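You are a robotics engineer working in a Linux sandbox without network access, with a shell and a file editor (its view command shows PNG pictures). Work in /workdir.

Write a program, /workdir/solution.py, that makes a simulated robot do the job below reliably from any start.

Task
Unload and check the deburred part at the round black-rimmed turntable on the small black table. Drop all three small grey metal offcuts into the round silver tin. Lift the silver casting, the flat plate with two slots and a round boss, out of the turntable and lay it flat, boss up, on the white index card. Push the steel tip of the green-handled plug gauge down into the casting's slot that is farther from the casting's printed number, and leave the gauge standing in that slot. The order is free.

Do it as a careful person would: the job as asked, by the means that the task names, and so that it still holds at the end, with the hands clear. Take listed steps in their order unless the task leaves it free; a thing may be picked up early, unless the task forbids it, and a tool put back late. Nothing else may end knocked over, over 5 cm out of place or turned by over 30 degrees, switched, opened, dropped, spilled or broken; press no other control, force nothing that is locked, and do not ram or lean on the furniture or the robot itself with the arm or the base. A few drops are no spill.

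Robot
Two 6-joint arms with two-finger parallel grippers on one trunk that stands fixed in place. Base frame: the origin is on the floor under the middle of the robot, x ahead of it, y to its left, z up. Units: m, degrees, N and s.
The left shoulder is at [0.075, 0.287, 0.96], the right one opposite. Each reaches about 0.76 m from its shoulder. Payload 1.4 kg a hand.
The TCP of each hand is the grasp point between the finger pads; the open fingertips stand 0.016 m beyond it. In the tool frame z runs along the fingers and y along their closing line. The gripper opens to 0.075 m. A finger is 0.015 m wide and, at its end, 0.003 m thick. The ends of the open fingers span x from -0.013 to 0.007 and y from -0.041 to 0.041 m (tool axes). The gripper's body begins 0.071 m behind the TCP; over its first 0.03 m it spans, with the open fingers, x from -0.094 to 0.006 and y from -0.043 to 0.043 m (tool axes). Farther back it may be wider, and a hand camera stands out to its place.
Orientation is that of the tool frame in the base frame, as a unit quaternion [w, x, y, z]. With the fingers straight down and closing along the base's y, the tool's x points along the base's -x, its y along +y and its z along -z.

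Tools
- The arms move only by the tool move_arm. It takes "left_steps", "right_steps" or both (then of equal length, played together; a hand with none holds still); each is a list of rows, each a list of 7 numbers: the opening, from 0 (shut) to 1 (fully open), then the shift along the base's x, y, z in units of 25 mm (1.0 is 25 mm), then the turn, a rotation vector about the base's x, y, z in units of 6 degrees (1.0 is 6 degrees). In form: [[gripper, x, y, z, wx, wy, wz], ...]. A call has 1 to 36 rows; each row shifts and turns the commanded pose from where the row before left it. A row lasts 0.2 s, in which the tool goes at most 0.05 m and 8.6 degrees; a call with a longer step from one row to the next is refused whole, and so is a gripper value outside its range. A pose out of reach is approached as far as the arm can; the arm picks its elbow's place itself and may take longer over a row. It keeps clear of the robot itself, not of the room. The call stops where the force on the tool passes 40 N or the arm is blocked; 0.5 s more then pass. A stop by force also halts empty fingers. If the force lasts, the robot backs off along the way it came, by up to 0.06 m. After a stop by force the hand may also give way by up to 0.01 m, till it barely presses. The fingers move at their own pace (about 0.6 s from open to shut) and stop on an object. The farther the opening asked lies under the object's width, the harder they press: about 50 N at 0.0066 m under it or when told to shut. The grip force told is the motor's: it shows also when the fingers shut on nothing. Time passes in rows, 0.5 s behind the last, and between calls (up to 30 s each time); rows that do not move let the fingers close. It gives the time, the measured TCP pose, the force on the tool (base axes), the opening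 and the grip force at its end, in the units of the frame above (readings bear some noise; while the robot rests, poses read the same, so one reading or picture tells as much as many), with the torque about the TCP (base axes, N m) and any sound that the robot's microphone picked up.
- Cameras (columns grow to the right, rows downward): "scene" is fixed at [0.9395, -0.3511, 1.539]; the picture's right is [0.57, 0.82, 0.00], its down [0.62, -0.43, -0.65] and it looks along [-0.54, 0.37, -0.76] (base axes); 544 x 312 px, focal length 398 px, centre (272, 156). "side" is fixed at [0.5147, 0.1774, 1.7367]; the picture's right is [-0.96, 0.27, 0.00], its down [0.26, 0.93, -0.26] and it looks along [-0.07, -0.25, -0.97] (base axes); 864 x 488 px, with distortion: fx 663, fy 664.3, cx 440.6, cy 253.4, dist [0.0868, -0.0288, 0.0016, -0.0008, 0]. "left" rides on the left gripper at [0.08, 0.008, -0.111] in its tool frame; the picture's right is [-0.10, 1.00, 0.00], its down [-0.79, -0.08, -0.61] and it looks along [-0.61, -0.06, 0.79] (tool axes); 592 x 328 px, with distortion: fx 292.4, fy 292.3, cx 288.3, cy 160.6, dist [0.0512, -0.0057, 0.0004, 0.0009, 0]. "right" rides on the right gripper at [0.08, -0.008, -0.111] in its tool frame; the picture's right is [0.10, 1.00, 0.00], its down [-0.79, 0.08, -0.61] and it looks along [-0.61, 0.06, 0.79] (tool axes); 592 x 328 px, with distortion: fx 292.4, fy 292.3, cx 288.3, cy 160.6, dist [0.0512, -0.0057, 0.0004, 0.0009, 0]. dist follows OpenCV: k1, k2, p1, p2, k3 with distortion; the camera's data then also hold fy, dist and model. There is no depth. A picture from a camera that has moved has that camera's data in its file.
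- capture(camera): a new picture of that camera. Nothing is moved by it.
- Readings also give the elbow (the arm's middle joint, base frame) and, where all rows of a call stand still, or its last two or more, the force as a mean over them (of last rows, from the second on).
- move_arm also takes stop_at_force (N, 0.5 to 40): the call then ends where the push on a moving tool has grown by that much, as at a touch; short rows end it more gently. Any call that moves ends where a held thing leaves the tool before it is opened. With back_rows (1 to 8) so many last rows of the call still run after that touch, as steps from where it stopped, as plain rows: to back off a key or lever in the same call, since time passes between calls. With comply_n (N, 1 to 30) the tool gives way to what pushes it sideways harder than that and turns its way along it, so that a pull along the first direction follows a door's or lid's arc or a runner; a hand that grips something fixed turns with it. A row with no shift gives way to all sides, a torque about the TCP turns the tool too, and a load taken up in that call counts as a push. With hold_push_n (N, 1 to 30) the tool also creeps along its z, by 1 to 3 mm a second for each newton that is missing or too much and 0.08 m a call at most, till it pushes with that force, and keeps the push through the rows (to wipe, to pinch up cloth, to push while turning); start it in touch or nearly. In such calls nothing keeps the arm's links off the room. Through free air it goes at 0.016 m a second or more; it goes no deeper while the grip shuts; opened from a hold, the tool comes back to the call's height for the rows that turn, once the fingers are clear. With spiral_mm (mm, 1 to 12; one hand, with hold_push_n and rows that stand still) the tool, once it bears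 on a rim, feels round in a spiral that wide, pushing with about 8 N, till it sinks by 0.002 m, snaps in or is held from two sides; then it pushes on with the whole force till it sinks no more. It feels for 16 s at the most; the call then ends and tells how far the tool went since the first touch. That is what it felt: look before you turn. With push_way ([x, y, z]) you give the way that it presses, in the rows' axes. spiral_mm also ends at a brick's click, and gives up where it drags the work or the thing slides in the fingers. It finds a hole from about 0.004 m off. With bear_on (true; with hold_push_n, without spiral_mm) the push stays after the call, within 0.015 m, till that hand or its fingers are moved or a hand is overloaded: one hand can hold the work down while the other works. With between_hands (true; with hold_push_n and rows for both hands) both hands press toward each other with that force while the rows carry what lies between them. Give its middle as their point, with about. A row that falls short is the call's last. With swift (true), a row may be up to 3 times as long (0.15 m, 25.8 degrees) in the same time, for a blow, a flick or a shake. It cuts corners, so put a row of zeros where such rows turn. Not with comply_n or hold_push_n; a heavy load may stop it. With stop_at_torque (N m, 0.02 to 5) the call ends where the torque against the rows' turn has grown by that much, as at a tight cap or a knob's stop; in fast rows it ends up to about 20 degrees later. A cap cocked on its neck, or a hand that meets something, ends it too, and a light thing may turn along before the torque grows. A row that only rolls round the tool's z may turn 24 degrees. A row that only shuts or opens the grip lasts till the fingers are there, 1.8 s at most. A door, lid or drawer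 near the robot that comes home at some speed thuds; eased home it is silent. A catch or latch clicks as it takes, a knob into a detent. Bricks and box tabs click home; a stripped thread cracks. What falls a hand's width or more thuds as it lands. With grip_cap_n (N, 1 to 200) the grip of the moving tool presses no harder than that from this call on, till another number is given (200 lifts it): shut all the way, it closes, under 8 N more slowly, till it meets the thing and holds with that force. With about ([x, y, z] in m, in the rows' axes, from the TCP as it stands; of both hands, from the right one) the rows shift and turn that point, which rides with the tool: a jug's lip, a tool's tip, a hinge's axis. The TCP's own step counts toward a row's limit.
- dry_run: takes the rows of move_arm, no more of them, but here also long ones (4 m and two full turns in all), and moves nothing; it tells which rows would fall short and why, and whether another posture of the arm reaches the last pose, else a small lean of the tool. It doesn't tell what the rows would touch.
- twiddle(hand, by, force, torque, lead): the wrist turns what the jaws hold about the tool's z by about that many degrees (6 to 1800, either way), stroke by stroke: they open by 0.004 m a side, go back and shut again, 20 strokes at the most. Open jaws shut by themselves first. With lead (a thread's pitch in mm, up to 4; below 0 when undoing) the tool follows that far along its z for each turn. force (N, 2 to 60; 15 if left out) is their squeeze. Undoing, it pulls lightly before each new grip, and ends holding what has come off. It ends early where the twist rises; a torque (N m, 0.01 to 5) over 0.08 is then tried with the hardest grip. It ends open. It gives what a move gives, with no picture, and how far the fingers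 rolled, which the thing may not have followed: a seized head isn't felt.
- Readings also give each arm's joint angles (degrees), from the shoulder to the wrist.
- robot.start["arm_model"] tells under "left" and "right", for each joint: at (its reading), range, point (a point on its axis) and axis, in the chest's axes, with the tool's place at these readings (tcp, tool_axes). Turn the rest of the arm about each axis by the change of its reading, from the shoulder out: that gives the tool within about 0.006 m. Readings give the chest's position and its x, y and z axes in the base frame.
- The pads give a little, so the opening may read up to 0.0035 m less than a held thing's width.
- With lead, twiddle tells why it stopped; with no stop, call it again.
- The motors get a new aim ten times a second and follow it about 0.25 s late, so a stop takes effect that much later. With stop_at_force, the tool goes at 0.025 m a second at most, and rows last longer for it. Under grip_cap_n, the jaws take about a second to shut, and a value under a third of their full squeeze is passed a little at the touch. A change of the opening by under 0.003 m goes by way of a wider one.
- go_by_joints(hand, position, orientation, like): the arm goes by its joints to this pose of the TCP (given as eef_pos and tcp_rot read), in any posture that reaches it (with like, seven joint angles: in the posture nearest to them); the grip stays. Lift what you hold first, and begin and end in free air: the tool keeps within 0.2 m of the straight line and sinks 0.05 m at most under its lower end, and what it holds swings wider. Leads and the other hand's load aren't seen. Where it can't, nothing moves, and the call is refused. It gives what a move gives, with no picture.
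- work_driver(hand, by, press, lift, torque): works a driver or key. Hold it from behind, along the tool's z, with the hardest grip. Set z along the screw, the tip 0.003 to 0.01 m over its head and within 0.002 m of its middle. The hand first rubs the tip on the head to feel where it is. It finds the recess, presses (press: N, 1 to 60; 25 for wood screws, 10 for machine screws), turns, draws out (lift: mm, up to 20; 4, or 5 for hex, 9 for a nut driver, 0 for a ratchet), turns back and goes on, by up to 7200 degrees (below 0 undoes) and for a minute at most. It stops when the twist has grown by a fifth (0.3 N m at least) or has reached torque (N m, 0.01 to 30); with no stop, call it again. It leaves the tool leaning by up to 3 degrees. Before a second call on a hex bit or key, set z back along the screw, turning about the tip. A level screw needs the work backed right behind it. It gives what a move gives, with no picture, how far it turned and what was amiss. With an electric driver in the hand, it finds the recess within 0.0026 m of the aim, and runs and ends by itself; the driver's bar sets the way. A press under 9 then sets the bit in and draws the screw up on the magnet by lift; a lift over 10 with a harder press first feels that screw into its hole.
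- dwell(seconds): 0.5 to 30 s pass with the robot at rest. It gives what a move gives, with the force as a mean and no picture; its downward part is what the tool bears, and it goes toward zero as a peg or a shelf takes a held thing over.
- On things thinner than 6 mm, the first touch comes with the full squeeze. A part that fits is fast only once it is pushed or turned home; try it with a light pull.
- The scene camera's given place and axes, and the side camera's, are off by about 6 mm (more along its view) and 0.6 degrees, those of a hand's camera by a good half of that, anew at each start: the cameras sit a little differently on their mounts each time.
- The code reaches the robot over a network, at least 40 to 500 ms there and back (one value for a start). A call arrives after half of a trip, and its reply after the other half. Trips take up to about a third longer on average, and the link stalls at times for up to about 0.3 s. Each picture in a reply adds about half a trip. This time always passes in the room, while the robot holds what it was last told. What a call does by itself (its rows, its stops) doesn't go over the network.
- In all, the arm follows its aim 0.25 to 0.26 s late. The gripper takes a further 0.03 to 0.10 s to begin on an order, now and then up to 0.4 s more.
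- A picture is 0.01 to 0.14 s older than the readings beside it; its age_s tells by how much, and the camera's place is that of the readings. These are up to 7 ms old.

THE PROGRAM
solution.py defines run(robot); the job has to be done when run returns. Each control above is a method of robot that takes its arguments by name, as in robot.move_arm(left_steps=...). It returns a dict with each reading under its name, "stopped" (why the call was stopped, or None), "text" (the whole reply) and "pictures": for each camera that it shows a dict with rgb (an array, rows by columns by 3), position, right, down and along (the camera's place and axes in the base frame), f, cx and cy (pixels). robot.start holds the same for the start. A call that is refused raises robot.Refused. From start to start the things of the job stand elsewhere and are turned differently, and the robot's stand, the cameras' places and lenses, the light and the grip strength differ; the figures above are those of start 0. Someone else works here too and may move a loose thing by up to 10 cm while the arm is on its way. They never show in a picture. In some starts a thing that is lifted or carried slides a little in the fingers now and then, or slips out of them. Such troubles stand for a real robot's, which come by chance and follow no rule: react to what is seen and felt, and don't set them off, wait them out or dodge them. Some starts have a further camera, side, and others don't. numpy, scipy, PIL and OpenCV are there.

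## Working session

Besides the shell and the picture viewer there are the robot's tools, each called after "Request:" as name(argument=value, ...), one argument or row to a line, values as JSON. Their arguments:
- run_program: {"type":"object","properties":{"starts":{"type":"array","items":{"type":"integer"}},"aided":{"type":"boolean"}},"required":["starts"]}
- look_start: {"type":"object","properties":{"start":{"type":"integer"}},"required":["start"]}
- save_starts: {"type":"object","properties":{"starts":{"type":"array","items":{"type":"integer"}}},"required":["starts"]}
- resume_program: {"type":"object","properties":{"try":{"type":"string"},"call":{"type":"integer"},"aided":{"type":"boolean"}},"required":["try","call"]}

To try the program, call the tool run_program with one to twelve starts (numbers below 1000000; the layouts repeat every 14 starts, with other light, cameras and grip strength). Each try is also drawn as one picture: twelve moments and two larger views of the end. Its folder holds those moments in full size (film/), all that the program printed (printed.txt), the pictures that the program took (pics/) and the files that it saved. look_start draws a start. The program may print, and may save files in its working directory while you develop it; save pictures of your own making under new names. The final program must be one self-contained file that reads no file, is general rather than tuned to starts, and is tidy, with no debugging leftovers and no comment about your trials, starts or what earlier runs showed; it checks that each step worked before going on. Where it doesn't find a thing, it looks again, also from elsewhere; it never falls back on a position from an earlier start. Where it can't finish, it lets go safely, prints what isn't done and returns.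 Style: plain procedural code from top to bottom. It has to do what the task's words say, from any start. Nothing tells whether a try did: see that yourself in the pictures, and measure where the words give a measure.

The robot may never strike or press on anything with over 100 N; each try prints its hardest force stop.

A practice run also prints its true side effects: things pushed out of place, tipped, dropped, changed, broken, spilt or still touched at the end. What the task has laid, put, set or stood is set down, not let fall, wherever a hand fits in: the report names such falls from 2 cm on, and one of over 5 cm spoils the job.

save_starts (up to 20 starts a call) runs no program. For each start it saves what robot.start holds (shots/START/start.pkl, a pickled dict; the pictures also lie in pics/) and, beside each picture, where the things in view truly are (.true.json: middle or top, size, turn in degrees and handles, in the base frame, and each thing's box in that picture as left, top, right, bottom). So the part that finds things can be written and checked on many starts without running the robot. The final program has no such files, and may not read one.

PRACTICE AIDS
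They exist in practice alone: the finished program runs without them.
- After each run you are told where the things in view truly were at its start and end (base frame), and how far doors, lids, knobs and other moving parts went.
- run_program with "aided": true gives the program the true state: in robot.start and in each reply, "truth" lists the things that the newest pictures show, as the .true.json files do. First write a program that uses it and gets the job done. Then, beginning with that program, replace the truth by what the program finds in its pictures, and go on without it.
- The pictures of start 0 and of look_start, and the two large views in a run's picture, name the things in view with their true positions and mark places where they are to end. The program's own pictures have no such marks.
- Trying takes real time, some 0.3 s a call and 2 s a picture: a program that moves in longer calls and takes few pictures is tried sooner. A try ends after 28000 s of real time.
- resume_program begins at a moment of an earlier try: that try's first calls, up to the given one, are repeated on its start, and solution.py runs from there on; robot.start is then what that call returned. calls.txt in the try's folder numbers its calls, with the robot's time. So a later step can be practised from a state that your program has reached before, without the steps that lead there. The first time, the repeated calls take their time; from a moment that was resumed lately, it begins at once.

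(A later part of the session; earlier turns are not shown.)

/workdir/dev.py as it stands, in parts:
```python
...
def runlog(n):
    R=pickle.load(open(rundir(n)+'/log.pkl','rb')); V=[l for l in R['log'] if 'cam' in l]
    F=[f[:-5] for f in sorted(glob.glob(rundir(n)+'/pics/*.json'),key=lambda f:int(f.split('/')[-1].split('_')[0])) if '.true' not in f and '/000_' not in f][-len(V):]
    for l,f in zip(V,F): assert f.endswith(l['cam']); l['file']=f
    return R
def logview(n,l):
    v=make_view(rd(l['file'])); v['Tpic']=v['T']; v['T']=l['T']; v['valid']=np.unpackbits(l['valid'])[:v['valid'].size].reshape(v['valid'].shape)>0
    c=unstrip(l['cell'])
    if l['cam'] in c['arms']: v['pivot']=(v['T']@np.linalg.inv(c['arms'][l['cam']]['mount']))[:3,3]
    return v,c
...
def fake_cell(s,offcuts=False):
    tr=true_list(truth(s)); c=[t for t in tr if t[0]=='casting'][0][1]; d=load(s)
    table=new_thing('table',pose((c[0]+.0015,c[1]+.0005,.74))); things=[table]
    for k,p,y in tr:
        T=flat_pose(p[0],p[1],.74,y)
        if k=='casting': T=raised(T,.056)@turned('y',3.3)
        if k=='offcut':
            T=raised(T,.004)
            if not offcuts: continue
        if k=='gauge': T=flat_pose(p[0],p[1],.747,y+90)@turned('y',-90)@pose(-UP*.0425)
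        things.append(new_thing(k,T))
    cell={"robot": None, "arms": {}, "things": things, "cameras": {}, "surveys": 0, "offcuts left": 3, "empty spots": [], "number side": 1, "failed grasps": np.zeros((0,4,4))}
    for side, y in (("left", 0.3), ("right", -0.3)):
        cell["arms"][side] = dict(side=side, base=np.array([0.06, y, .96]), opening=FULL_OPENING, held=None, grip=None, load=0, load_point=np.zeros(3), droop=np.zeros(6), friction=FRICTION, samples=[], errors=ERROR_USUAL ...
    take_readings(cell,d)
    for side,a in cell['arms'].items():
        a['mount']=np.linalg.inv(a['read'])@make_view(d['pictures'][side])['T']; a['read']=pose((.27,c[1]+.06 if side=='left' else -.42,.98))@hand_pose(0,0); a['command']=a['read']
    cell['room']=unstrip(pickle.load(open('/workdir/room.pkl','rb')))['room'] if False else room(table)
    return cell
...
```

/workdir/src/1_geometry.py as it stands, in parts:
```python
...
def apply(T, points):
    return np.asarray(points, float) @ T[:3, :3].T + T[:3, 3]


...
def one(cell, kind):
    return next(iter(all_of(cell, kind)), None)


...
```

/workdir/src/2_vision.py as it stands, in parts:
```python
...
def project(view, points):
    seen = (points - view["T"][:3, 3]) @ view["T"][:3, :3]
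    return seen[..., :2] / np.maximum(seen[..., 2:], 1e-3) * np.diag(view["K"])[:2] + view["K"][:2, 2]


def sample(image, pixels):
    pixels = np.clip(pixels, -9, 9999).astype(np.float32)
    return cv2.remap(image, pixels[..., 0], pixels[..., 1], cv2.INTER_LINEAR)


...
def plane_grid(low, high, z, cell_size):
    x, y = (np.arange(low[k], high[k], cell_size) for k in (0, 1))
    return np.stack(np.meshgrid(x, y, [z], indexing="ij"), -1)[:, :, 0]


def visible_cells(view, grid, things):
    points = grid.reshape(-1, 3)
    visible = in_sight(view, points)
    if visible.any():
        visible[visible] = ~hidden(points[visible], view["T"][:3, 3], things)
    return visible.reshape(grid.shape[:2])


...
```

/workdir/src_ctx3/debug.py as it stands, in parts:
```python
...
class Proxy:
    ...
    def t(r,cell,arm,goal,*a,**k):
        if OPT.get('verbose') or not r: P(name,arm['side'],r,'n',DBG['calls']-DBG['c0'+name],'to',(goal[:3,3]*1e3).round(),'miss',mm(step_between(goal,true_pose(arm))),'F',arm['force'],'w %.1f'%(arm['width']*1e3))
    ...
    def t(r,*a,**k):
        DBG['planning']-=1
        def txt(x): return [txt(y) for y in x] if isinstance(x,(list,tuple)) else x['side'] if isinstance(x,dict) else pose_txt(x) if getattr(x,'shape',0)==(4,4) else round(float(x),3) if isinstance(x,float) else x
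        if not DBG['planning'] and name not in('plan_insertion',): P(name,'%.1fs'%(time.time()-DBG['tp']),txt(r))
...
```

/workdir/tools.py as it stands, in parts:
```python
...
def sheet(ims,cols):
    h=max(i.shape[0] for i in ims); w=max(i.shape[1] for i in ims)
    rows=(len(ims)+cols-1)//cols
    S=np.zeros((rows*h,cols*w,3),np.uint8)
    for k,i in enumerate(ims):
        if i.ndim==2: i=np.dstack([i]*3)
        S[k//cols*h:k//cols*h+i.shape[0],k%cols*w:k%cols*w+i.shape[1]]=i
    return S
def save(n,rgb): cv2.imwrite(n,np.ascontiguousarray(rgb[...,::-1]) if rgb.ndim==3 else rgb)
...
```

View /workdir/start0/pics/000_side.png

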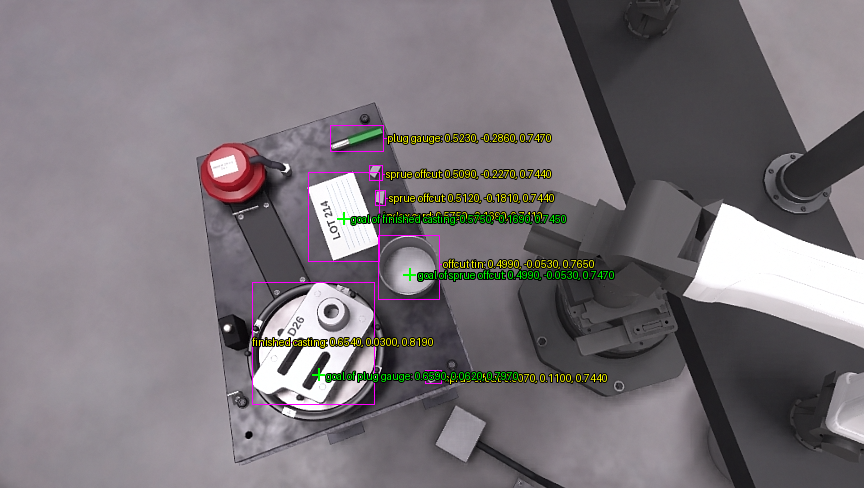

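```bash
cd /workdir && ls runs; cut -c1-190 runs/010_start0/dbg.txt | grep -v "view \|move_straight" | head -120; cat t16.py; cat tools.py
```

```text
002_start0
003_start0
004_start1
005_start0
006_start0
007_start0
008_start1
008_start11
008_start9
009_start0
009_start3
010_start0
010_start1
011_start0
012_start0
013_start0
014_start0
[0]  offset [-4.6  1.4  0. ]
[0]  mount [  80.6    5.2 -107.7]
[0]  mount [  78.4   -7.4 -105.9]
[0]  >> survey
[1]   travel left True n 1 to [270. 162. 980.] miss [ 0.   0.9 -0.8] [ 0.4 -0.1 -0. ] F [ 2.8 -2.5  2.2] w 75.0
[1]   plan_watch 0.1s ['[ 517. -251.  866.] az 6 lean 0 side 0']
[2]   travel right True n 1 to [ 517. -251.  866.] miss [0.4 0.8 1.3] [ 0.3 -0.1 -0.3] F [-13.3  -1.6  -1.7] w 75.0
[3]   plan_watch 0.1s ['[ 514. -121.  863.] az 22 lean 8 side 0']
[4]   travel right True n 1 to [ 514. -121.  863.] miss [ 3.2 -0.4  0.7] [-0.1 -0.6  0.2] F [4.3 0.8 2.3] w 75.0
[6]   travel right True n 1 to [ 270. -420.  980.] miss [-1.1  0.7 -0.8] [ 0.1  0.1 -0.1] F [ 0.6  2.  -1.4] w 75.0
[6]   plan_watch 0.1s ['[496.  85. 857.] az -27 lean 16 side 0']
[7]   travel left True n 1 to [496.  85. 857.] miss [ 2.8 -0.1  1.3] [-0.2 -0.4  0.2] F [-9.3  4.7 -2. ] w 75.0
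[10]  survey
[10]    . table [651.  32. 740.] sure 0.00 unseen
[10]    . casting [649.  30. 819.] sure 0.80 err[-0.6 -1.6 -0.3] yaw -135/-135.0 tilt 3.8/3
[10]    . tin [494. -51. 765.] sure 0.80 err[ 0.   0.5 -0.3] yaw -3/-135.0 tilt 0.1/0
[10]    . card [ 570. -167.  740.] sure 1.02 err[-0.4  0.5 -0.9] yaw 95/-85.0 tilt 0.0/0
[10]    . gauge [ 517. -284.  747.] sure 0.57 err[-0.9  0.4  0.1] yaw 4/-85.0 tilt 90.0/90
[10]    . offcut [503. 112. 744.] sure 0.66 err[ 0.2  0.8 -0.1] yaw 10/6.0 tilt 0.0/0
[10]    . offcut [ 505. -225.  744.] sure 0.60 err[ 0.4  0.9 -0.2] yaw -133/-135.0 tilt 0.0/0
[10]    . offcut [ 508. -179.  744.] sure 0.56 err[ 0.6  0.2 -0.1] yaw -112/-115.0 tilt 0.0/0
[10]  >> clear_offcuts
[10]   plan_offcut_grasp 1.1s ['left', '[501. 112. 758.] az 10 lean 8 side 0', 0.034]
[11]     travel left True n 1 to [497. 111. 818.] miss [-2.6 -0.3  0.3] [-0.2  0.6  0. ] F [-12.2   4.9  -0.4] w 75.0
[22]    approach -> True
[23]   take offcut True w 11.9 err[-0.5 -1.7 -0.1] yaw 11/8.0 tilt 0.0/0 F [ 1.1 -0.6 -0.2]
[24]    plan_drop 0.5s ['[489. -48. 774.] az -39 lean 24 side 0', 0.05]
[25]    travel left True n 1 to [489. -48. 824.] miss [ 1.6 -0.3  1.3] [-0.1 -0.1  0.4] F [ 3.5 -1.8  0.6] w 11.9
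[30]   drop_in_tin -> True
[30]   plan_offcut_grasp 1.0s ['right', '[ 508. -179.  758.] az 68 lean 0 side 0', 0.034]
[31]   travel left True n 1 to [270. 162. 980.] miss [-1.1 -0.5 -3. ] [-0.   0.2 -0.5] F [ 2.9 -1.4  1.5] w 23.9
[32]     travel right True n 1 to [ 508. -179.  817.] miss [-2.1  0.2 -0.2] [-0.1  0.2 -0. ] F [-4.8 -1.8  0.1] w 75.0
[39]    approach -> True
[40]   take offcut True w 11.9 err[-0.6 -0.2 -0.1] yaw -112/-115.0 tilt 0.0/1 F [-0.3  0.3  2.1]
[41]    plan_drop 0.8s ['[491. -53. 773.] az 30 lean 16 side 0', 0.05]
[42]    travel right True n 1 to [491. -53. 823.] miss [-2.4 -1.5 -2.8] [-0.1  0.6  0.4] F [ 3.1  0.5 -0.4] w 11.9
[47]   drop_in_tin -> True
[47]   plan_offcut_grasp 1.0s ['right', '[ 505. -225.  758.] az 47 lean 0 side 0', 0.034]
[48]     travel right True n 1 to [ 505. -225.  817.] miss [ 0.2  0.5 -0.3] [ 0.  -0.2 -0.1] F [-2.7  0.5  0.5] w 24.7
[55]    approach -> True
[56]   take offcut True w 12.0 err[-2.3  1.8 -0.2] yaw -130/-134.0 tilt 0.0/0 F [-1.6 -1.1  2.2]
[57]    plan_drop 0.9s ['[491. -53. 772.] az 30 lean 16 side 0', 0.05]
[58]    travel right True n 1 to [491. -53. 822.] miss [ 0.1 -0.2 -1.1] [0.  0.1 0.1] F [-2.3 -0.9  0.3] w 12.0
[65]   drop_in_tin -> True
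[65]  clear_offcuts -> None
[65]  >> place_casting
[65]   plan_casting_grasp 1.4s ['left', '[614.  -5. 828.] az -45 lean 60 side 4']
[65]   plan_casting_place 0.2s [0.267, ['[ 542. -209.  777.] az -30 lean 60 side -0']]
[65]   plan_watch 10.6s ['[ 480. -325.  856.] az 60 lean 48 side 0']
[67]   travel right True n 1 to [ 480. -325.  856.] miss [-0.6 -0.3 -8.7] [-0.1  1.2  0.1] F [-5.2  4.4  0.2] w 74.9
[68]     travel left True n 1 to [597.  11. 868.] miss [-1.4  0.2  0.9] [ 0.3 -0.1  0.2] F [-4.7  2.   0.9] w 23.9
[76]    approach -> True
[77]   take casting True w 39.6 err[-1.9 -1.8 -0.5] yaw -136/-135.0 tilt 3.8/3 F [-1.3  1.2  1.4]
[78]   !! stopped in row 20 (left hand): the arm was blocked; the commanded pose is now the measured one stops so far: 1 | stopped in row 20 (left hand): the arm was blocked; the commanded p
[79]    !! None stops so far: 1
[80]    !! None stops so far: 1
[81]    !! None stops so far: 1
[82]    !! stopped in row 7 (left hand): the arm was blocked; the commanded pose is now the measured one stops so far: 2 | stopped in row 7 (left hand): the arm was blocked; the commanded po
[85]   measure_load True sup ['0.81/444', '0.76/111', '0.79/119'] err[-1.1 -1.  -1.2] yaw -135/-135.0 tilt 0.2/0 grip [-0.7  0.   2. ] [ 0.3 -6.4 -0.7] w 39.5
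[85]   >> set_down_casting
[85]    plan_casting_place 0.2s [0.86, ['[ 530. -209.  778.] az -45 lean 54 side 1']]
[86]     !! None stops so far: 2
[87]     !! stopped in row 4 (left hand): the arm was blocked; the commanded pose is now the measured one stops so far: 3 | stopped in row 4 (left hand): the arm was blocked; the commanded p
[87]    travel left False n 2 to [ 530. -209.  853.] miss [-23.4  22.8 -64.9] [6.7 7.7 0.3] F [-0.5 -0.3 -3.4] w 39.6
[87]   set_down_casting -> False
[88]   !! None stops so far: 3
[89]   !! None stops so far: 3
[90]    !! None stops so far: 3
[94]   plan_casting_grasp 0.5s ['right', '[ 504. -182.  779.] az -46 lean 42 side 1']
[95]    !! None stops so far: 3
[95]   travel right True n 1 to [ 270. -420.  980.] miss [0.1 1.  0.8] [-0.   0.   0.1] F [ 0.2  0.7 -2.4] w 74.9
[95]   plan_casting_place 0.1s [0.0, ['[ 579. -215.  777.] az 10 lean 45 side 0']]
[95]   plan_watch 5.0s ['[567. -10. 865.] az -42 lean 40 side 0']
[96]   !! None stops so far: 3
[97]    !! None stops so far: 3
[97]   travel left True n 1 to [567. -10. 865.] miss [  5.1   1.7 -14.5] [ 1.9 -0.8 -1.2] F [-3.7  2.  -1.9] w 74.9
[98]      !! None stops so far: 3
[98]     travel right True n 1 to [ 493. -172.  819.] miss [2.2 0.4 3.4] [ 1.2  0.  -0.1] F [-2.8 -1.7  1.3] w 74.9
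[102]     !! None stops so far: 3
[103]      !! None right hand out of reach, approached as far as the arm can: row 3 (row 3: the arm would meet the other arm; short by 0.003 m and 0.0 degrees) | stops so far: 3
[104]      !! None stops so far: 3
[104]    approach -> False
[104]   take casting False w 60.0 err[-5.1  3.4  3.4] yaw -138/-136.0 tilt 2.9/2 F [ 1.1  0.  -2.2]
[104]   plan_casting_grasp 2.5s ['right', '[ 499. -177.  779.] az -48 lean 62 side 1']
[105]    !! None stops so far: 3
[105]   travel right True n 1 to [ 270. -420.  980.] miss [-1.2 -1.5 -5.2] [-0.5  0.1 -0.3] F [ 2.8 -0.5  0.9] w 60.0
[105]   plan_casting_place 0.1s [0.001, ['[ 575. -215.  777.] az 5 lean 65 side -0']]
[105]   plan_watch 4.6s ['[567. -10. 865.] az -42 lean 40 side 0']
[106]    !! None stops so far: 3
[106]   travel left True n 1 to [567. -10. 865.] miss [-0.9 -0.1  0.3] [ 0.2  0.  -0.1] F [ 5.  -3.1 -0.7] w 74.9
[107]      !! None stops so far: 3
[107]     travel right True n 1 to [ 483. -160.  819.] miss [ 1.2  2.7 -1.9] [-0.  -0.2  0.1] F [-1.7 -4.1  1.1] w 60.0
[111]      !! None right hand out of reach, approached as far as the arm can: row 2 (row 2: the arm would meet the other arm; short by 0.008 m and 1.0 degrees) | stops so far: 3
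[112]      !! None stops so far: 3
[112]    approach -> False
[112]   take casting False w 60.0 err[-0.9 -2.   3.3] yaw -140/-136.0 tilt 2.9/2 F [ 1.2 -0.5 -3.2]
[112]   plan_casting_grasp 2.8s ['right', '[ 502. -181.  779.] az -50 lean 22 side 1']
[113]    !! None stops so far: 3
[113]   travel right True n 1 to [ 270. -420.  980.] miss [ 0.2 -1.2 -1.4] [ 0.2  0.2 -0.1] F [ 4.1 -1.5  0. ] w 60.0
[113]   plan_casting_place 0.2s [0.0, ['[ 579. -215.  777.] az 10 lean 25 side 0']]
[113]   plan_watch 5.3s ['[536. -37. 867.] az -72 lean 40 side 0']
[114]    !! None stops so far: 3
[114]   travel left True n 1 to [536. -37. 867.] miss [ 6.9 -2.7  0.9] [ 0.3 -1.9  0.5] F [-5.6  3.6 -0.6] w 74.9
[115]      !! None stops so far: 3
[115]     travel right True n 1 to [ 496. -175.  819.] miss [ 2.6 -1.9  0.7] [-0.7  0.   0. ] F [-5.3 -3.2  0.5] w 60.0
[119]      !! None stops so far: 3
[120]      !! None stops so far: 3
[121]      !! None stops so far: 3
[123]      !! None stops so far: 3
[123]    approach -> True
[124]    !! None stops so far: 3
[124]   take casting True w 39.6 err[-2.2 -1.6  3.4] yaw -138/-136.0 tilt 2.9/2 F [-2.2  0.1  1.4]
[125]   !! None stops so far: 3
[126]    !! None stops so far: 3
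[127]    !! None stops so far: 3
[130]   measure_load True sup ['0.85/471', '0.40/102', '0.18/42'] err[-0.2 -4.5 -0.5] yaw -136/-135.0 tilt 2.3/2 grip [-2.5  0.1  5.2] [-1.1 -3.6 -1.6] w 39.6
[130]   >> set_down_casting
[130]    plan_casting_place 0.1s [0.0, ['[ 574. -216.  781.] az 8 lean 22 side -1']]
[131]     !! None stops so far: 3
[131]    travel right True n 1 to [ 574. -216.  856.] miss [-0.2  2.8 -1.7] [ 0.6 -0.4  0.3] F [ 2.5  0.5 -4.1] w 39.7
from dev import *
ims=[]
for run in ('10:0','10:1','8:11','8:9','8:1'):
    R=runlog(run); n=0
    for l in R['log']:
        if l.get('cam') in ('left','right'):
            v,c=logview(run,l); cs=one(c,'casting')
            if not cs['sure']: continue
            g=apply(cs['T'],plane_grid((-.09,-.055),(.09,.055),PLATE,.0006)); vis=visible_cells(v,g,c['things'])
            if vis.mean()>.45 and n<6:
                im=sample(v['rgb'],project(v,g)).transpose(1,0,2)[::-1].copy(); im[~vis.T[::-1]]//=2
                cv2.putText(im,'%s %d'%(run,l['call']),(2,12),0,.45,(255,0,0),1); ims.append(im); n+=1
save('v/a.png',sheet(ims,5)); print(len(ims))
import pickle, json, glob, numpy as np, cv2
def load(s): return pickle.load(open(f'/workdir/shots/{s}/start.pkl','rb'))
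def truth(s):
    T={}
    out=[]
    for f in sorted(glob.glob(f'/workdir/shots/{s}/pics/*.true.json')):
        for t in json.load(open(f))['things']:
            k=(t['name'],tuple(t.get('centre',t.get('top'))))
            if k not in T: T[k]=t; out.append(t)
    return out
def sheet(ims,cols):
    h=max(i.shape[0] for i in ims); w=max(i.shape[1] for i in ims)
    rows=(len(ims)+cols-1)//cols
    S=np.zeros((rows*h,cols*w,3),np.uint8)
    for k,i in enumerate(ims):
        if i.ndim==2: i=np.dstack([i]*3)
        S[k//cols*h:k//cols*h+i.shape[0],k%cols*w:k%cols*w+i.shape[1]]=i
    return S
def save(n,rgb): cv2.imwrite(n,np.ascontiguousarray(rgb[...,::-1]) if rgb.ndim==3 else rgb)
from scipy.spatial.transform import Rotation as Rot
class Cam:
    def __init__(s,p):
        R=np.array([p['right'],p['down'],p['along']],float).T
        u,_,vt=np.linalg.svd(R); s.R=u@vt; s.p=np.array(p['position'],float)
        s.f=np.array([p['f'],p.get('fy',p['f'])]); s.c=np.array([p['cx'],p['cy']]); s.k=np.array(p.get('dist',np.zeros(5)),float); s.rgb=p.get('rgb')
    def proj(s,X):
        Y=(np.asarray(X,float)-s.p)@s.R; z=np.maximum(Y[...,2],1e-3); x=Y[...,0]/z; y=Y[...,1]/z
        r=np.minimum(x*x+y*y,3); k=s.k; g=1+k[0]*r+k[1]*r*r+k[4]*r**3
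        return np.stack([x*g+2*k[2]*x*y+k[3]*(r+2*x*x),y*g+k[2]*(r+2*y*y)+2*k[3]*x*y],-1)*s.f+s.c-OFF
    def ray(s,uv):
        K=np.array([[s.f[0],0,s.c[0]-OFF],[0,s.f[1],s.c[1]-OFF],[0,0,1]])
        n=cv2.undistortPoints(np.array(uv,float).reshape(-1,1,2),K,s.k).reshape(-1,2)
        d=np.c_[n,np.ones(len(n))]@s.R.T; return d/np.linalg.norm(d,axis=1)[:,None]
    def hit(s,uv,z):
        d=s.ray(uv); return s.p+d*((z-s.p[2])/d[:,2])[:,None]
OFF=0.5
def ortho(cam,o,ex,ey,nx,ny,res):
    u,v=np.meshgrid(np.arange(nx),np.arange(ny))
    X=np.array(o)+u[...,None]*res*np.array(ex)+v[...,None]*res*np.array(ey)
    m=cam.proj(X).astype(np.float32)
    return cv2.remap(cam.rgb,m[...,0],m[...,1],cv2.INTER_CUBIC)
def up(a,k): return cv2.resize(a,None,fx=k,fy=k,interpolation=cv2.INTER_CUBIC)
def gam(a,g=.6): return (255*(a/255.)**g).astype(np.uint8)
def rd(path):
    p=json.load(open(path+'.json')); p['rgb']=cv2.imread(path+'.png')[...,::-1].copy(); return p
```

```bash
cd /workdir && cut -c1-200 runs/010_start0/dbg.txt | grep -v "stops so far" | sed -n '/>> stand_gauge/,$p' | cut -c1-185; tail -30 runs/010_start0/printed.txt 2>/dev/null | cut -c1-200; ls runs/010_start0
```

```text
[149]  >> stand_gauge
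[149]   plan_gauge_grasp 0.1s [7.437, ['right', '[-39.   0.  70.] az 0 lean 35 side 0']]
[149]   plan_gauge_turn 7.0s ['right', '[-41.   0.  20.] az 0 lean 78 side 0', '[ 541. -324.  747.] az -60 lean -90 side 0']
[149]   >> turn_gauge
[150]    travel left True n 1 to [270. 162. 980.] miss [-6.5  2.  -9.5] [-2.3  1.4  0.5] F [ 3.5 -1.5  0.4] w 74.9
[152]      travel right True n 2 to [ 511. -285.  798.] miss [ 1.4 -0.5  2.6] [-0.1 -0.4  0. ] F [-1.8 -0.7  1.1] w 59.6
[153]      view right e [-6.9  2.1 -2.3] [-0.3  2.2 -0.7] d [-0.5  1.4  0.9] [ 0.1 -0.1 -0.1]  tab 0.71/299 cas 0.94/290 gau 0.62/102
[157]      move_straight right True n 1 to [ 513. -285.  778.] miss [-3.1  0.7 -1.4] [ 0.1  0.7 -0.1] F [-3.1  0.   2. ] w 36.0
[158]      view right e [-6.7  2.2 -2. ] [-0.2  2.2 -0.7] d [ 0.1  0.  -0.4] [ 0.  -0.1  0. ]  tab 0.86/302 cas 0.95/258 gau 0.70/108
[161]      move_straight right True n 3 to [ 516. -285.  758.] miss [ 0.7 -0.6 -0.3] [-0.1 -0.2 -0.2] F [ 1.7  0.1 -2.8] w 36.0
[161]     approach -> True
[162]    take gauge True w 14.6 err[-0.8  1.1  0. ] yaw 7/-85.0 tilt 90.0/90 F [3.8 0.3 0.1]
[165]    move_straight right True n 3 to [ 516. -284.  777.] miss [-1.1 -0.1 -1.1] [0.1 0.2 0.1] F [-1.4  0.1  1.2] w 14.6
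[166]    travel right True n 1 to [ 519. -285.  777.] miss [-2.   0.4  1.1] [-0.2  1.1  0. ] F [-5.5  1.1 -0.1] w 14.8
[167]    view right e [-5.9  2.2 -2. ] [-0.5  2.3 -0.5] d [-0.1  3.   0.9] [-0.2  0.1  0.2]  tab 0.81/241 cas 0.88/208 gau 0.59/87
[170]    move_straight right True n 3 to [ 519. -285.  757.] miss [ 0.9  0.1 -0.2] [ 0.1 -0.2 -0. ] F [ 4.9  0.  -0.9] w 14.8
[173]    move_straight right True n 1 to [ 517. -281.  797.] miss [-3.2 -1.4 -5.7] [0.  0.5 0.1] F [-1.1 -0.7 -1.8] w 35.9
[174]    view right e [-6.2  1.1 -2.1] [-0.5  2.5 -0.8] d [-0.3 -1.   0.1] [-0.   0.2 -0.2]  tab 0.67/285 cas 0.66/204 gau 0.35/104
[174]   turn_gauge -> None
[174]   plan_gauge_grasp 0.0s [0.012, ['right', '[57. -0. 53.] az -180 lean 55 side -0']]
[174]   plan_watch 1.2s ['[549. -33. 854.] az -87 lean 48 side 0']
[175]   travel left True n 1 to [549. -33. 854.] miss [-9.5 -2.2 -5.2] [ 3.7  0.2 -0.1] F [-8.5  3.3 -0.6] w 74.9
[176]     travel right True n 1 to [ 497. -245.  798.] miss [-0.8 -1.7 -1.2] [ 1.3 -0.1 -0. ] F [ 0.  -0.3  2. ] w 35.9
[177]     view right e [-3.5 -3.5 -2.6] [-1.1  1.5 -0.6] d [ 0.6 -0.3  0.5] [-0.  -0.4  0. ]  tab 0.77/104 cas 0.87/318 gau 0.69/90
[180]     move_straight right True n 1 to [ 500. -251.  778.] miss [-1.  -3.6  0.3] [ 0.2  0.1 -0.2] F [-2.5 -0.3  2.6] w 35.9
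[181]     view right e [-3.5 -1.8 -2.3] [-1.   1.6 -0.4] d [0.  1.6 0.1] [0.1 0.1 0.1]  tab 0.79/95 cas 0.69/273 gau 0.60/98
[182]     move_straight right True n 1 to [ 503. -258.  758.] miss [-0.3  0.  -0.3] [-0.3  0.6  0.3] F [-3.  -1.2  3.7] w 35.9
[182]    approach -> True
[183]   take gauge True w 14.8 err[-1.   0.5 -0.1] yaw 125/-149.0 tilt 90.0/90 F [-3.4 -0.8  2.1]
[184]   move_straight right True n 1 to [ 503. -258.  788.] miss [-1.9  1.8 -2.3] [0.4 0.4 0.2] F [ 1.  -0.4 -3.5] w 14.8
[185]   view right e [-3.7 -2.2 -2.7] [-0.9  1.7 -0.5] d [-0.1 -0.4 -0.4] [ 0.   0.1 -0. ]  tab 0.76/99 cas 0.68/313 gau 0.71/82
[185]   measure_load True sup ['0.74/81'] err[-1.3  1.  -1.3] yaw -175/-149.0 tilt 90.3/89 grip [-0.2  0.2  0.3] [0.8 1.  0.5] w 14.8
[185]   >> insert_gauge
[187]    travel right True n 2 to [ 538. -147.  855.] miss [-0.8  1.  -1.3] [ 0.2  0.3 -0.1] F [ 1.5  1.2 -3.6] w 14.8
[188]    view left e [-1.1 10.3 -9.7] [ 2.   2.3 -0.9] d [-1.  -1.   0.1] [-0.1  0.1 -0.2]  tab 0.61/274 cas 0.55/160 tin 0.78/200 car 0.29/12 gau 0.60/55
[189]    view right e [ -3.6  -0.9 -11.8] [-0.5  2.2 -0.2] d [ 0.1  1.5 -1.3] [ 0.1 -0.2  0.3]  tab 0.61/401 cas 0.74/77 tin 0.85/104 gau 0.61/81
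[191]    measure_load True sup ['0.73/54', '0.52/82', '0.53/13', '0.50/14'] err[-0.   1.   0.1] yaw -161/110.0 tilt 0.3/1 grip [ 0.   0.4 -1.9] [-0.2  0.2 -0.3] w 14.8
[197]    move_straight right True n 6 to [ 539. -148.  842.] miss [-0.4  0.2  0.3] [ 0.1 -0.1 -0. ] F [ 2.3  0.4 -2.2] w 14.8
[198]    view left e [-1.2 10.1 -9.8] [ 2.   2.2 -0.9] d [-0.1 -0.2 -0.1] [-0.  -0.1 -0. ]  tab 0.64/271 cas 0.54/157 tin 0.76/203 car 0.25/12 gau 0.66/50
[199]    view right e [ -3.1  -1.4 -11.7] [-0.5  2.1 -0.2] d [ 0.5 -0.5 -0.1] [-0.1 -0.1  0. ]  tab 0.62/412 cas 0.64/169 tin 0.81/151 gau 0.48/81
[201]    measure_load True sup ['0.67/49', '0.50/81', '0.41/13', '0.51/12'] err[-0.6  0.7  0.3] yaw -161/110.0 tilt 1.5/1 grip [-0.2 -0.5 -0.4] [-0.8 -1.3 -0.4] w 14.8
[204]    move_straight right True n 3 to [ 541. -147.  837.] miss [ 0.6 -0.3  0.2] [-0.1 -0.1 -0. ] F [ 3.3  1.1 -3.4] w 14.8
[205]    view left e [-1.3  9.9 -9.9] [ 2.   2.2 -0.9] d [-0.1 -0.1 -0.2] [-0.  -0.1 -0. ]  tab 0.65/274 cas 0.55/156 tin 0.77/206 car 0.30/12 gau 0.69/49
[206]    view right e [ -3.   -1.9 -11.5] [-0.5  2.2 -0.3] d [ 0.3 -0.3  0. ] [-0.   0.1 -0.1]  tab 0.59/410 cas 0.69/192 tin 0.78/163 gau 0.46/81
[208]    measure_load True sup ['0.69/49', '0.51/82', '0.48/13', '0.52/11'] err[-0.1  0.7  0.9] yaw -161/110.0 tilt 0.3/1 grip [-0.  -0.4 -0.1] [ 0.4 -0.4  0.4] w 14.8
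[209]    move_straight right True n 1 to [ 541. -146.  827.] miss [ 0.4 -0.8  0.7] [0.1 0.  0. ] F [ 0.2 -1.7  2. ] w 14.8
[209]    tip [0.7 0.2 8.7] tilt 0.1 err[-0.4  0.4 -0.6] yaw -161/110.0 tilt 0.1/1
[210]    move_straight right True n 1 to [ 542. -146.  823.] miss [ 0.2 -0.4  1.1] [ 0.1  0.  -0. ] F [-0.1 -0.5  1.5] w 14.8
[211]    view left e [ -1.4   9.9 -10. ] [ 2.   2.2 -0.9] d [-0.  0. -0.] [-0. -0. -0.]  tab 0.64/272 cas 0.59/156 tin 0.78/214 car 0.23/12 gau 0.76/40
[212]    view right e [ -2.5  -2.1 -11.3] [-0.7  2.2 -0.4] d [ 0.3  0.1 -0.1] [-0.1  0.  -0.1]  tab 0.63/397 cas 0.72/251 tin 0.80/170 gau 0.34/78
[214]    measure_load True sup ['0.69/42', '0.50/77', '0.46/10', '0.37/7'] err[0.  1.  0.4] yaw -162/110.0 tilt 0.8/1 grip [ 0.4  0.5 -0. ] [0.6 0.7 0. ] w 14.8
[214]    tip [0.6 0.3 4.7] tilt 0.8 err[0.  1.  0.4] yaw -162/110.0 tilt 0.8/1
[215]    move_straight right True n 1 to [ 541. -147.  813.] miss [1.5 0.7 4.2] [-0.2 -0.1  0.1] F [ 1.1 -0.2  3.9] w 14.8
[216]    view left e [ -1.4  10.  -10. ] [ 2.   2.2 -1. ] d [-0.  0. -0.] [-0.  0. -0.]  tab 0.64/272 cas 0.53/148 tin 0.78/213 car 0.33/12 gau 0.68/37
[217]    view right e [ -2.5  -2.1 -10.7] [-0.7  2.2 -0.5] d [-0.2  0.1  0.5] [-0.  -0.  -0.1]  tab 0.56/390 cas 0.59/280 tin 0.84/172 gau 0.45/71
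[219]    measure_load True sup ['0.69/37', '0.50/71', '0.49/9', '0.32/6'] err[-0.5  0.6 -0.2] yaw -162/110.0 tilt 0.5/0 grip [-0.1  0.3 -0.5] [ 0.3 -0.2  0.1] w 14.8
[219]    tip [ 0.1  1.5 -0.9] tilt 0.5 err[-0.5  0.6 -0.2] yaw -162/110.0 tilt 0.5/0
[220]    move_straight right True n 1 to [ 543. -147.  818.] miss [0.6 1.  0.3] [-0.1 -0.   0.3] F [-6.4 -1.1  2.6] w 14.8
[221]    view left e [ -1.4  10.  -10.1] [ 2.   2.2 -1. ] d [-0.  0. -0.] [-0.  0. -0.]  tab 0.64/268 cas 0.49/147 tin 0.78/215 car 0.32/12 gau 0.78/37
[222]    view right e [ -2.9  -1.5 -10.6] [-0.6  2.1 -0.5] d [-0.3  0.5  0.1] [ 0. -0. -0.]  tab 0.56/391 cas 0.56/278 tin 0.73/172 gau 0.41/73
[224]    measure_load True sup ['0.73/38', '0.49/71', '0.50/9', '0.39/7'] err[-1.5  1.  -0.3] yaw -161/111.0 tilt 0.7/0 grip [0.3 0.8 0.2] [-0.2 -0.1 -0.9] w 14.8
[224]    tip [-2.   1.9 -1. ] tilt 0.7 err[-1.5  1.  -0.3] yaw -161/111.0 tilt 0.7/0
[224]   insert_gauge -> True
[227]   move_straight right True n 1 to [ 529. -151.  849.] miss [3.8 1.5 5. ] [ 0.5 -1.1  0.2] F [ 3.8  2.7 -2.6] w 35.9
[228]   view left e [ -1.5   9.9 -10.2] [ 2.   2.2 -1. ] d [-0.  -0.1 -0.1] [-0. -0.  0.]  tab 0.63/267 cas 0.52/150 tin 0.78/218 car 0.39/12 gau 0.81/61
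[229]   view right e [ -3.1  -1.2 -11.8] [-0.5  2.2 -0.2] d [-0.1  0.2  0.2] [-0.  -0.   0.1]  tab 0.61/397 cas 0.71/84 tin 0.84/108 gau 0.18/63
[231]  stand_gauge -> None
[232]  travel left True n 1 to [270. 162. 980.] miss [-2.1 -3.5 -7.7] [-3.3  1.4  1.5] F [-0.4 -0.9 -1.1] w 74.9
[233]  travel right True n 1 to [ 270. -420.  980.] miss [ 3.9 -0.3  2.1] [-0.8 -1.6  0.2] F [ 2.1 -0.4 -0.4] w 35.9
[233]  clock 490s real 1555s cpu 184s
calls.txt
dbg.txt
film
film.png
log.pkl
pics
printed.txt
solution.py
```

```bash
cd /workdir && cat > t17.py <<'EOF'
from dev import *
ims=[]
for run in ('10:0','10:1','8:11','8:9','8:1'):
    R=runlog(run); n=0
    for l in R['log']:
        if 'cam' in l and l['cell']['offcuts left']<3:
            v,c=logview(run,l); t=one(c,'tin')
            g=apply(t['T'],plane_grid((-.05,-.05),(.05,.05),.006,.0006)); vis=visible_cells(v,g,c['things'])
            if vis[40:-40,40:-40].mean()>.6 and n<7 and (l['cam']!='side' or n%3==0):
                im=sample(v['rgb'],project(v,g)).transpose(1,0,2)[::-1].copy(); im[~vis.T[::-1]]//=2
                cv2.putText(im,'%s %d %s %d'%(run,l['call'],l['cam'][:2],3-l['cell']['offcuts left']),(2,12),0,.45,(255,0,0),1); ims.append(im); n+=1
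save('v/a.png',sheet(ims,7)); print(len(ims))
EOF
python3 t17.py
```

```text
12
```

View /workdir/v/a.png

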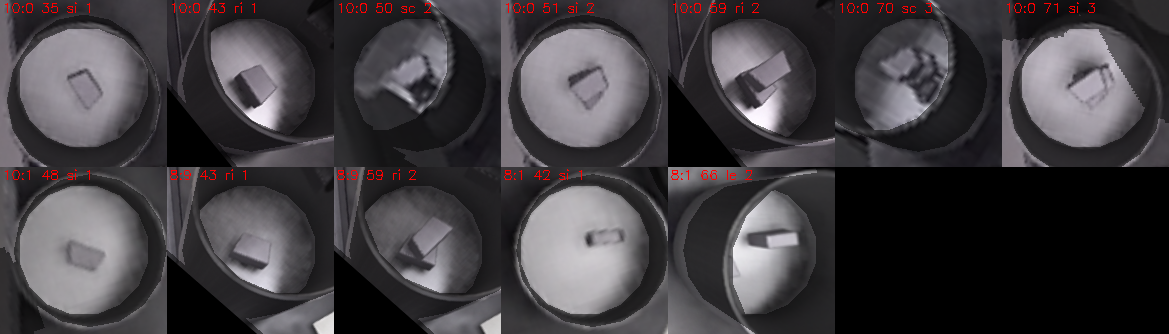

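```bash
cd /workdir && grep -n "def find_offcuts" -A16 src_ctx3/4_look.py; grep -n "def search" -A24 src_ctx3/4_look.py; cut -c1-200 runs/010_start1/dbg.txt | grep -v "view \|move_straight\|stops so far" | sed -n '/>> place_casting/,$p' | cut -c1-170 | head -60; cat runs/010_start0/printed.txt | head -20 | cut -c1-200
```

```text
185:def find_offcuts(cell, views):
186-    """Enter the offcuts that lie on the table, as many as are not yet in the tin."""
187-    cell["things"] = others(cell, *[thing for thing in all_of(cell, "offcut") if not is_held(cell, thing)])
188-    for thing in search(cell, "offcut", views, cell["things"]):
189-        taken = cell["empty spots"] + [other["T"] for other in all_of(cell, "offcut")]
190-        if (len(all_of(cell, "offcut")) < cell["offcuts left"] and thing["support"] > LEAST_SUPPORT["offcut"]
191-                and all(distance(thing["T"], T) > 0.012 for T in taken)):
192-            cell["things"].append(thing)
193-
194-
195-def is_held(cell, thing):
196-    return any(arm["held"] is thing for arm in cell["arms"].values())
197-
198-
199-def survey(cell):
200-    """Look the table over with the free hands and the fixed cameras, each time from other places."""
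201-    views, table, number = [], one(cell, "table"), cell["surveys"]
39:def search(cell, kind, views, things):
40-    """Things of a kind that the views show on the table, best first, each with its support."""
41-    table = one(cell, "table")
42-    corners = apply(table["T"], at_height(TABLE_TOP / 1000, 0))
43-    region, small = (corners.min(0), corners.max(0)), kind == "offcut"
44-    if kind == "gauge":
45-        guesses = gauge_guesses(views, region, things)
46-    else:
47-        guesses = [T for rest, yaws in RESTS[kind] for T in
48-                   scan(views, kind, rest, region, yaws, things, 0.0015 if small else 0.003, 0.015, 10 if small else 3)]
49-    found = []
50-    for T in guesses:
51-        thing = new_thing(kind, T)
52-        body = apply(T, SURFACES[kind])
53-        if inside_table(table, middle(thing)) > 0 and (depth_outside(body, things) < -0.002).mean() < 0.05:
54-            thing["support"] = refine(views, thing, things, freedom(thing), search=not small)[0]
55-            found.append(thing)
56-    return sorted(found, key=lambda thing: -thing["support"])
57-
58-
59-def find_table(views):
60-    """The table, with the fixed views corrected by it; None if they don't show it."""
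61-    found = []
62-    for view in views:
63-        for T in scan([view], "table", ON_TABLE, ((0.1, -0.7), (1.1, 0.6)), range(-44, 45, 2), [], 0.004, 0.04, 3):
[83]  >> place_casting
[83]   plan_casting_grasp 1.0s ['left', '[655. 105. 827.] az -45 lean 60 side 3']
[83]   plan_casting_place 0.1s [0.164, ['[ 614. -105.  777.] az -10 lean 60 side 0']]
[83]   plan_watch 7.9s ['[ 506. -220.  863.] az 53 lean 48 side 0']
[85]   travel right True n 1 to [ 506. -220.  863.] miss [-1.8 -0.5 -5.8] [ 0.   0.6 -0. ] F [ 2.9  0.6 -1.7] w 74.7
[86]     travel left True n 1 to [638. 121. 867.] miss [-1.3  3.  -4.4] [0.  1.  0.5] F [-7.8  1.2  1. ] w 24.1
[93]    approach -> True
[94]   take casting True w 39.8 err[ 0.6 -1.3 -1.1] yaw -136/-135.0 tilt 3.2/3 F [-6.3  2.2  2.1]
[99]   measure_load True sup ['0.72/453', '0.76/136', '0.77/84'] err[ 0.1  0.5 -1.2] yaw -136/-135.0 tilt 2.7/3 grip [-0.2  0.4  0.2] [ 0.5 -0.1  0.4] w 39.8
[99]   >> set_down_casting
[99]    plan_casting_place 0.1s [0.166, ['[ 614. -105.  777.] az -10 lean 60 side -0']]
[100]    travel left True n 1 to [ 614. -105.  852.] miss [-2.2 -0.5 -6.5] [ 0.2  0.7 -0.4] F [ 4.7 -3.4 -6.7] w 39.8
[104]    measure_load True sup ['0.75/452', '0.76/106', '0.89/135', '0.89/111'] err[ 0.9 -1.1  0.3] yaw -99/-100.0 tilt 0.7/1 grip [-0.9 -0.6  2.4] [-0.9 -0.5 -0.4] w 39.
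[104]    plan_casting_place 0.1s [0.165, ['[ 611. -104.  777.] az -11 lean 59 side -0']]
[109]    measure_load True sup ['0.73/452', '0.79/112', '0.89/130', '0.98/106'] err[ 0.3 -0.3  1. ] yaw -101/-101.0 tilt 0.5/1 grip [-0.1 -0.3  0.1] [-0.1  0.1  0.1] w 39
[111]   set_down_casting -> True
[118]  place_casting -> None
[118]  >> stand_gauge
[118]   plan_gauge_grasp 0.0s [inf, None]
[118]   plan_gauge_turn 8.3s ['right', '[-41.   0.  20.] az 0 lean 78 side 0', '[ 593. -205.  747.] az -45 lean -90 side 0']
[118]   >> turn_gauge
[119]    travel left True n 1 to [270. 271. 980.] miss [2.4 1.6 2.2] [ 0.3 -1.2  0.1] F [ 3.4 -1.   0.4] w 59.9
[120]      travel right True n 1 to [ 552. -175.  798.] miss [ 0.2 -0.7  0.7] [ 0.2 -0.1  0.3] F [-6.8 -1.7  0.6] w 74.7
[133]     approach -> False
[133]    take gauge False w 36.1 err[-0.5 -0.1 -0.2] yaw -176/-85.0 tilt 90.0/90 F [ 1.4  0.4 -1.6]
[133]   turn_gauge -> None
[133]   plan_gauge_grasp 0.0s [inf, None]
[133]   plan_gauge_turn 14.7s ['right', '[-38.   0.  29.] az 0 lean 66 side 0', '[ 594. -206.  747.] az -45 lean -90 side 0']
[133]   >> turn_gauge
[134]      travel right True n 1 to [ 546. -176.  798.] miss [-0.6 -0.7 -3.5] [-0.3  0.9 -0. ] F [ 5.1  1.6 -1. ] w 36.1
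[140]     approach -> True
[141]    take gauge True w 14.8 err[-0.6  0.7 -0.2] yaw -176/-85.0 tilt 90.0/90 F [-4.8 -1.2  1.3]
[144]    travel right True n 2 to [ 561. -174.  778.] miss [-0.1  0.3  2.8] [-0.1 -0.  -0.1] F [ 3.2  1.8 -3. ] w 14.8
[150]   turn_gauge -> None
[150]  stand_gauge -> None
[151]  travel right True n 1 to [ 270. -420.  980.] miss [-0.  -1.9  3. ] [-0.8 -1.  -0. ] F [-3.4  2.9 -2. ] w 35.6
[151]  clock 378s real 1078s cpu 122s
```

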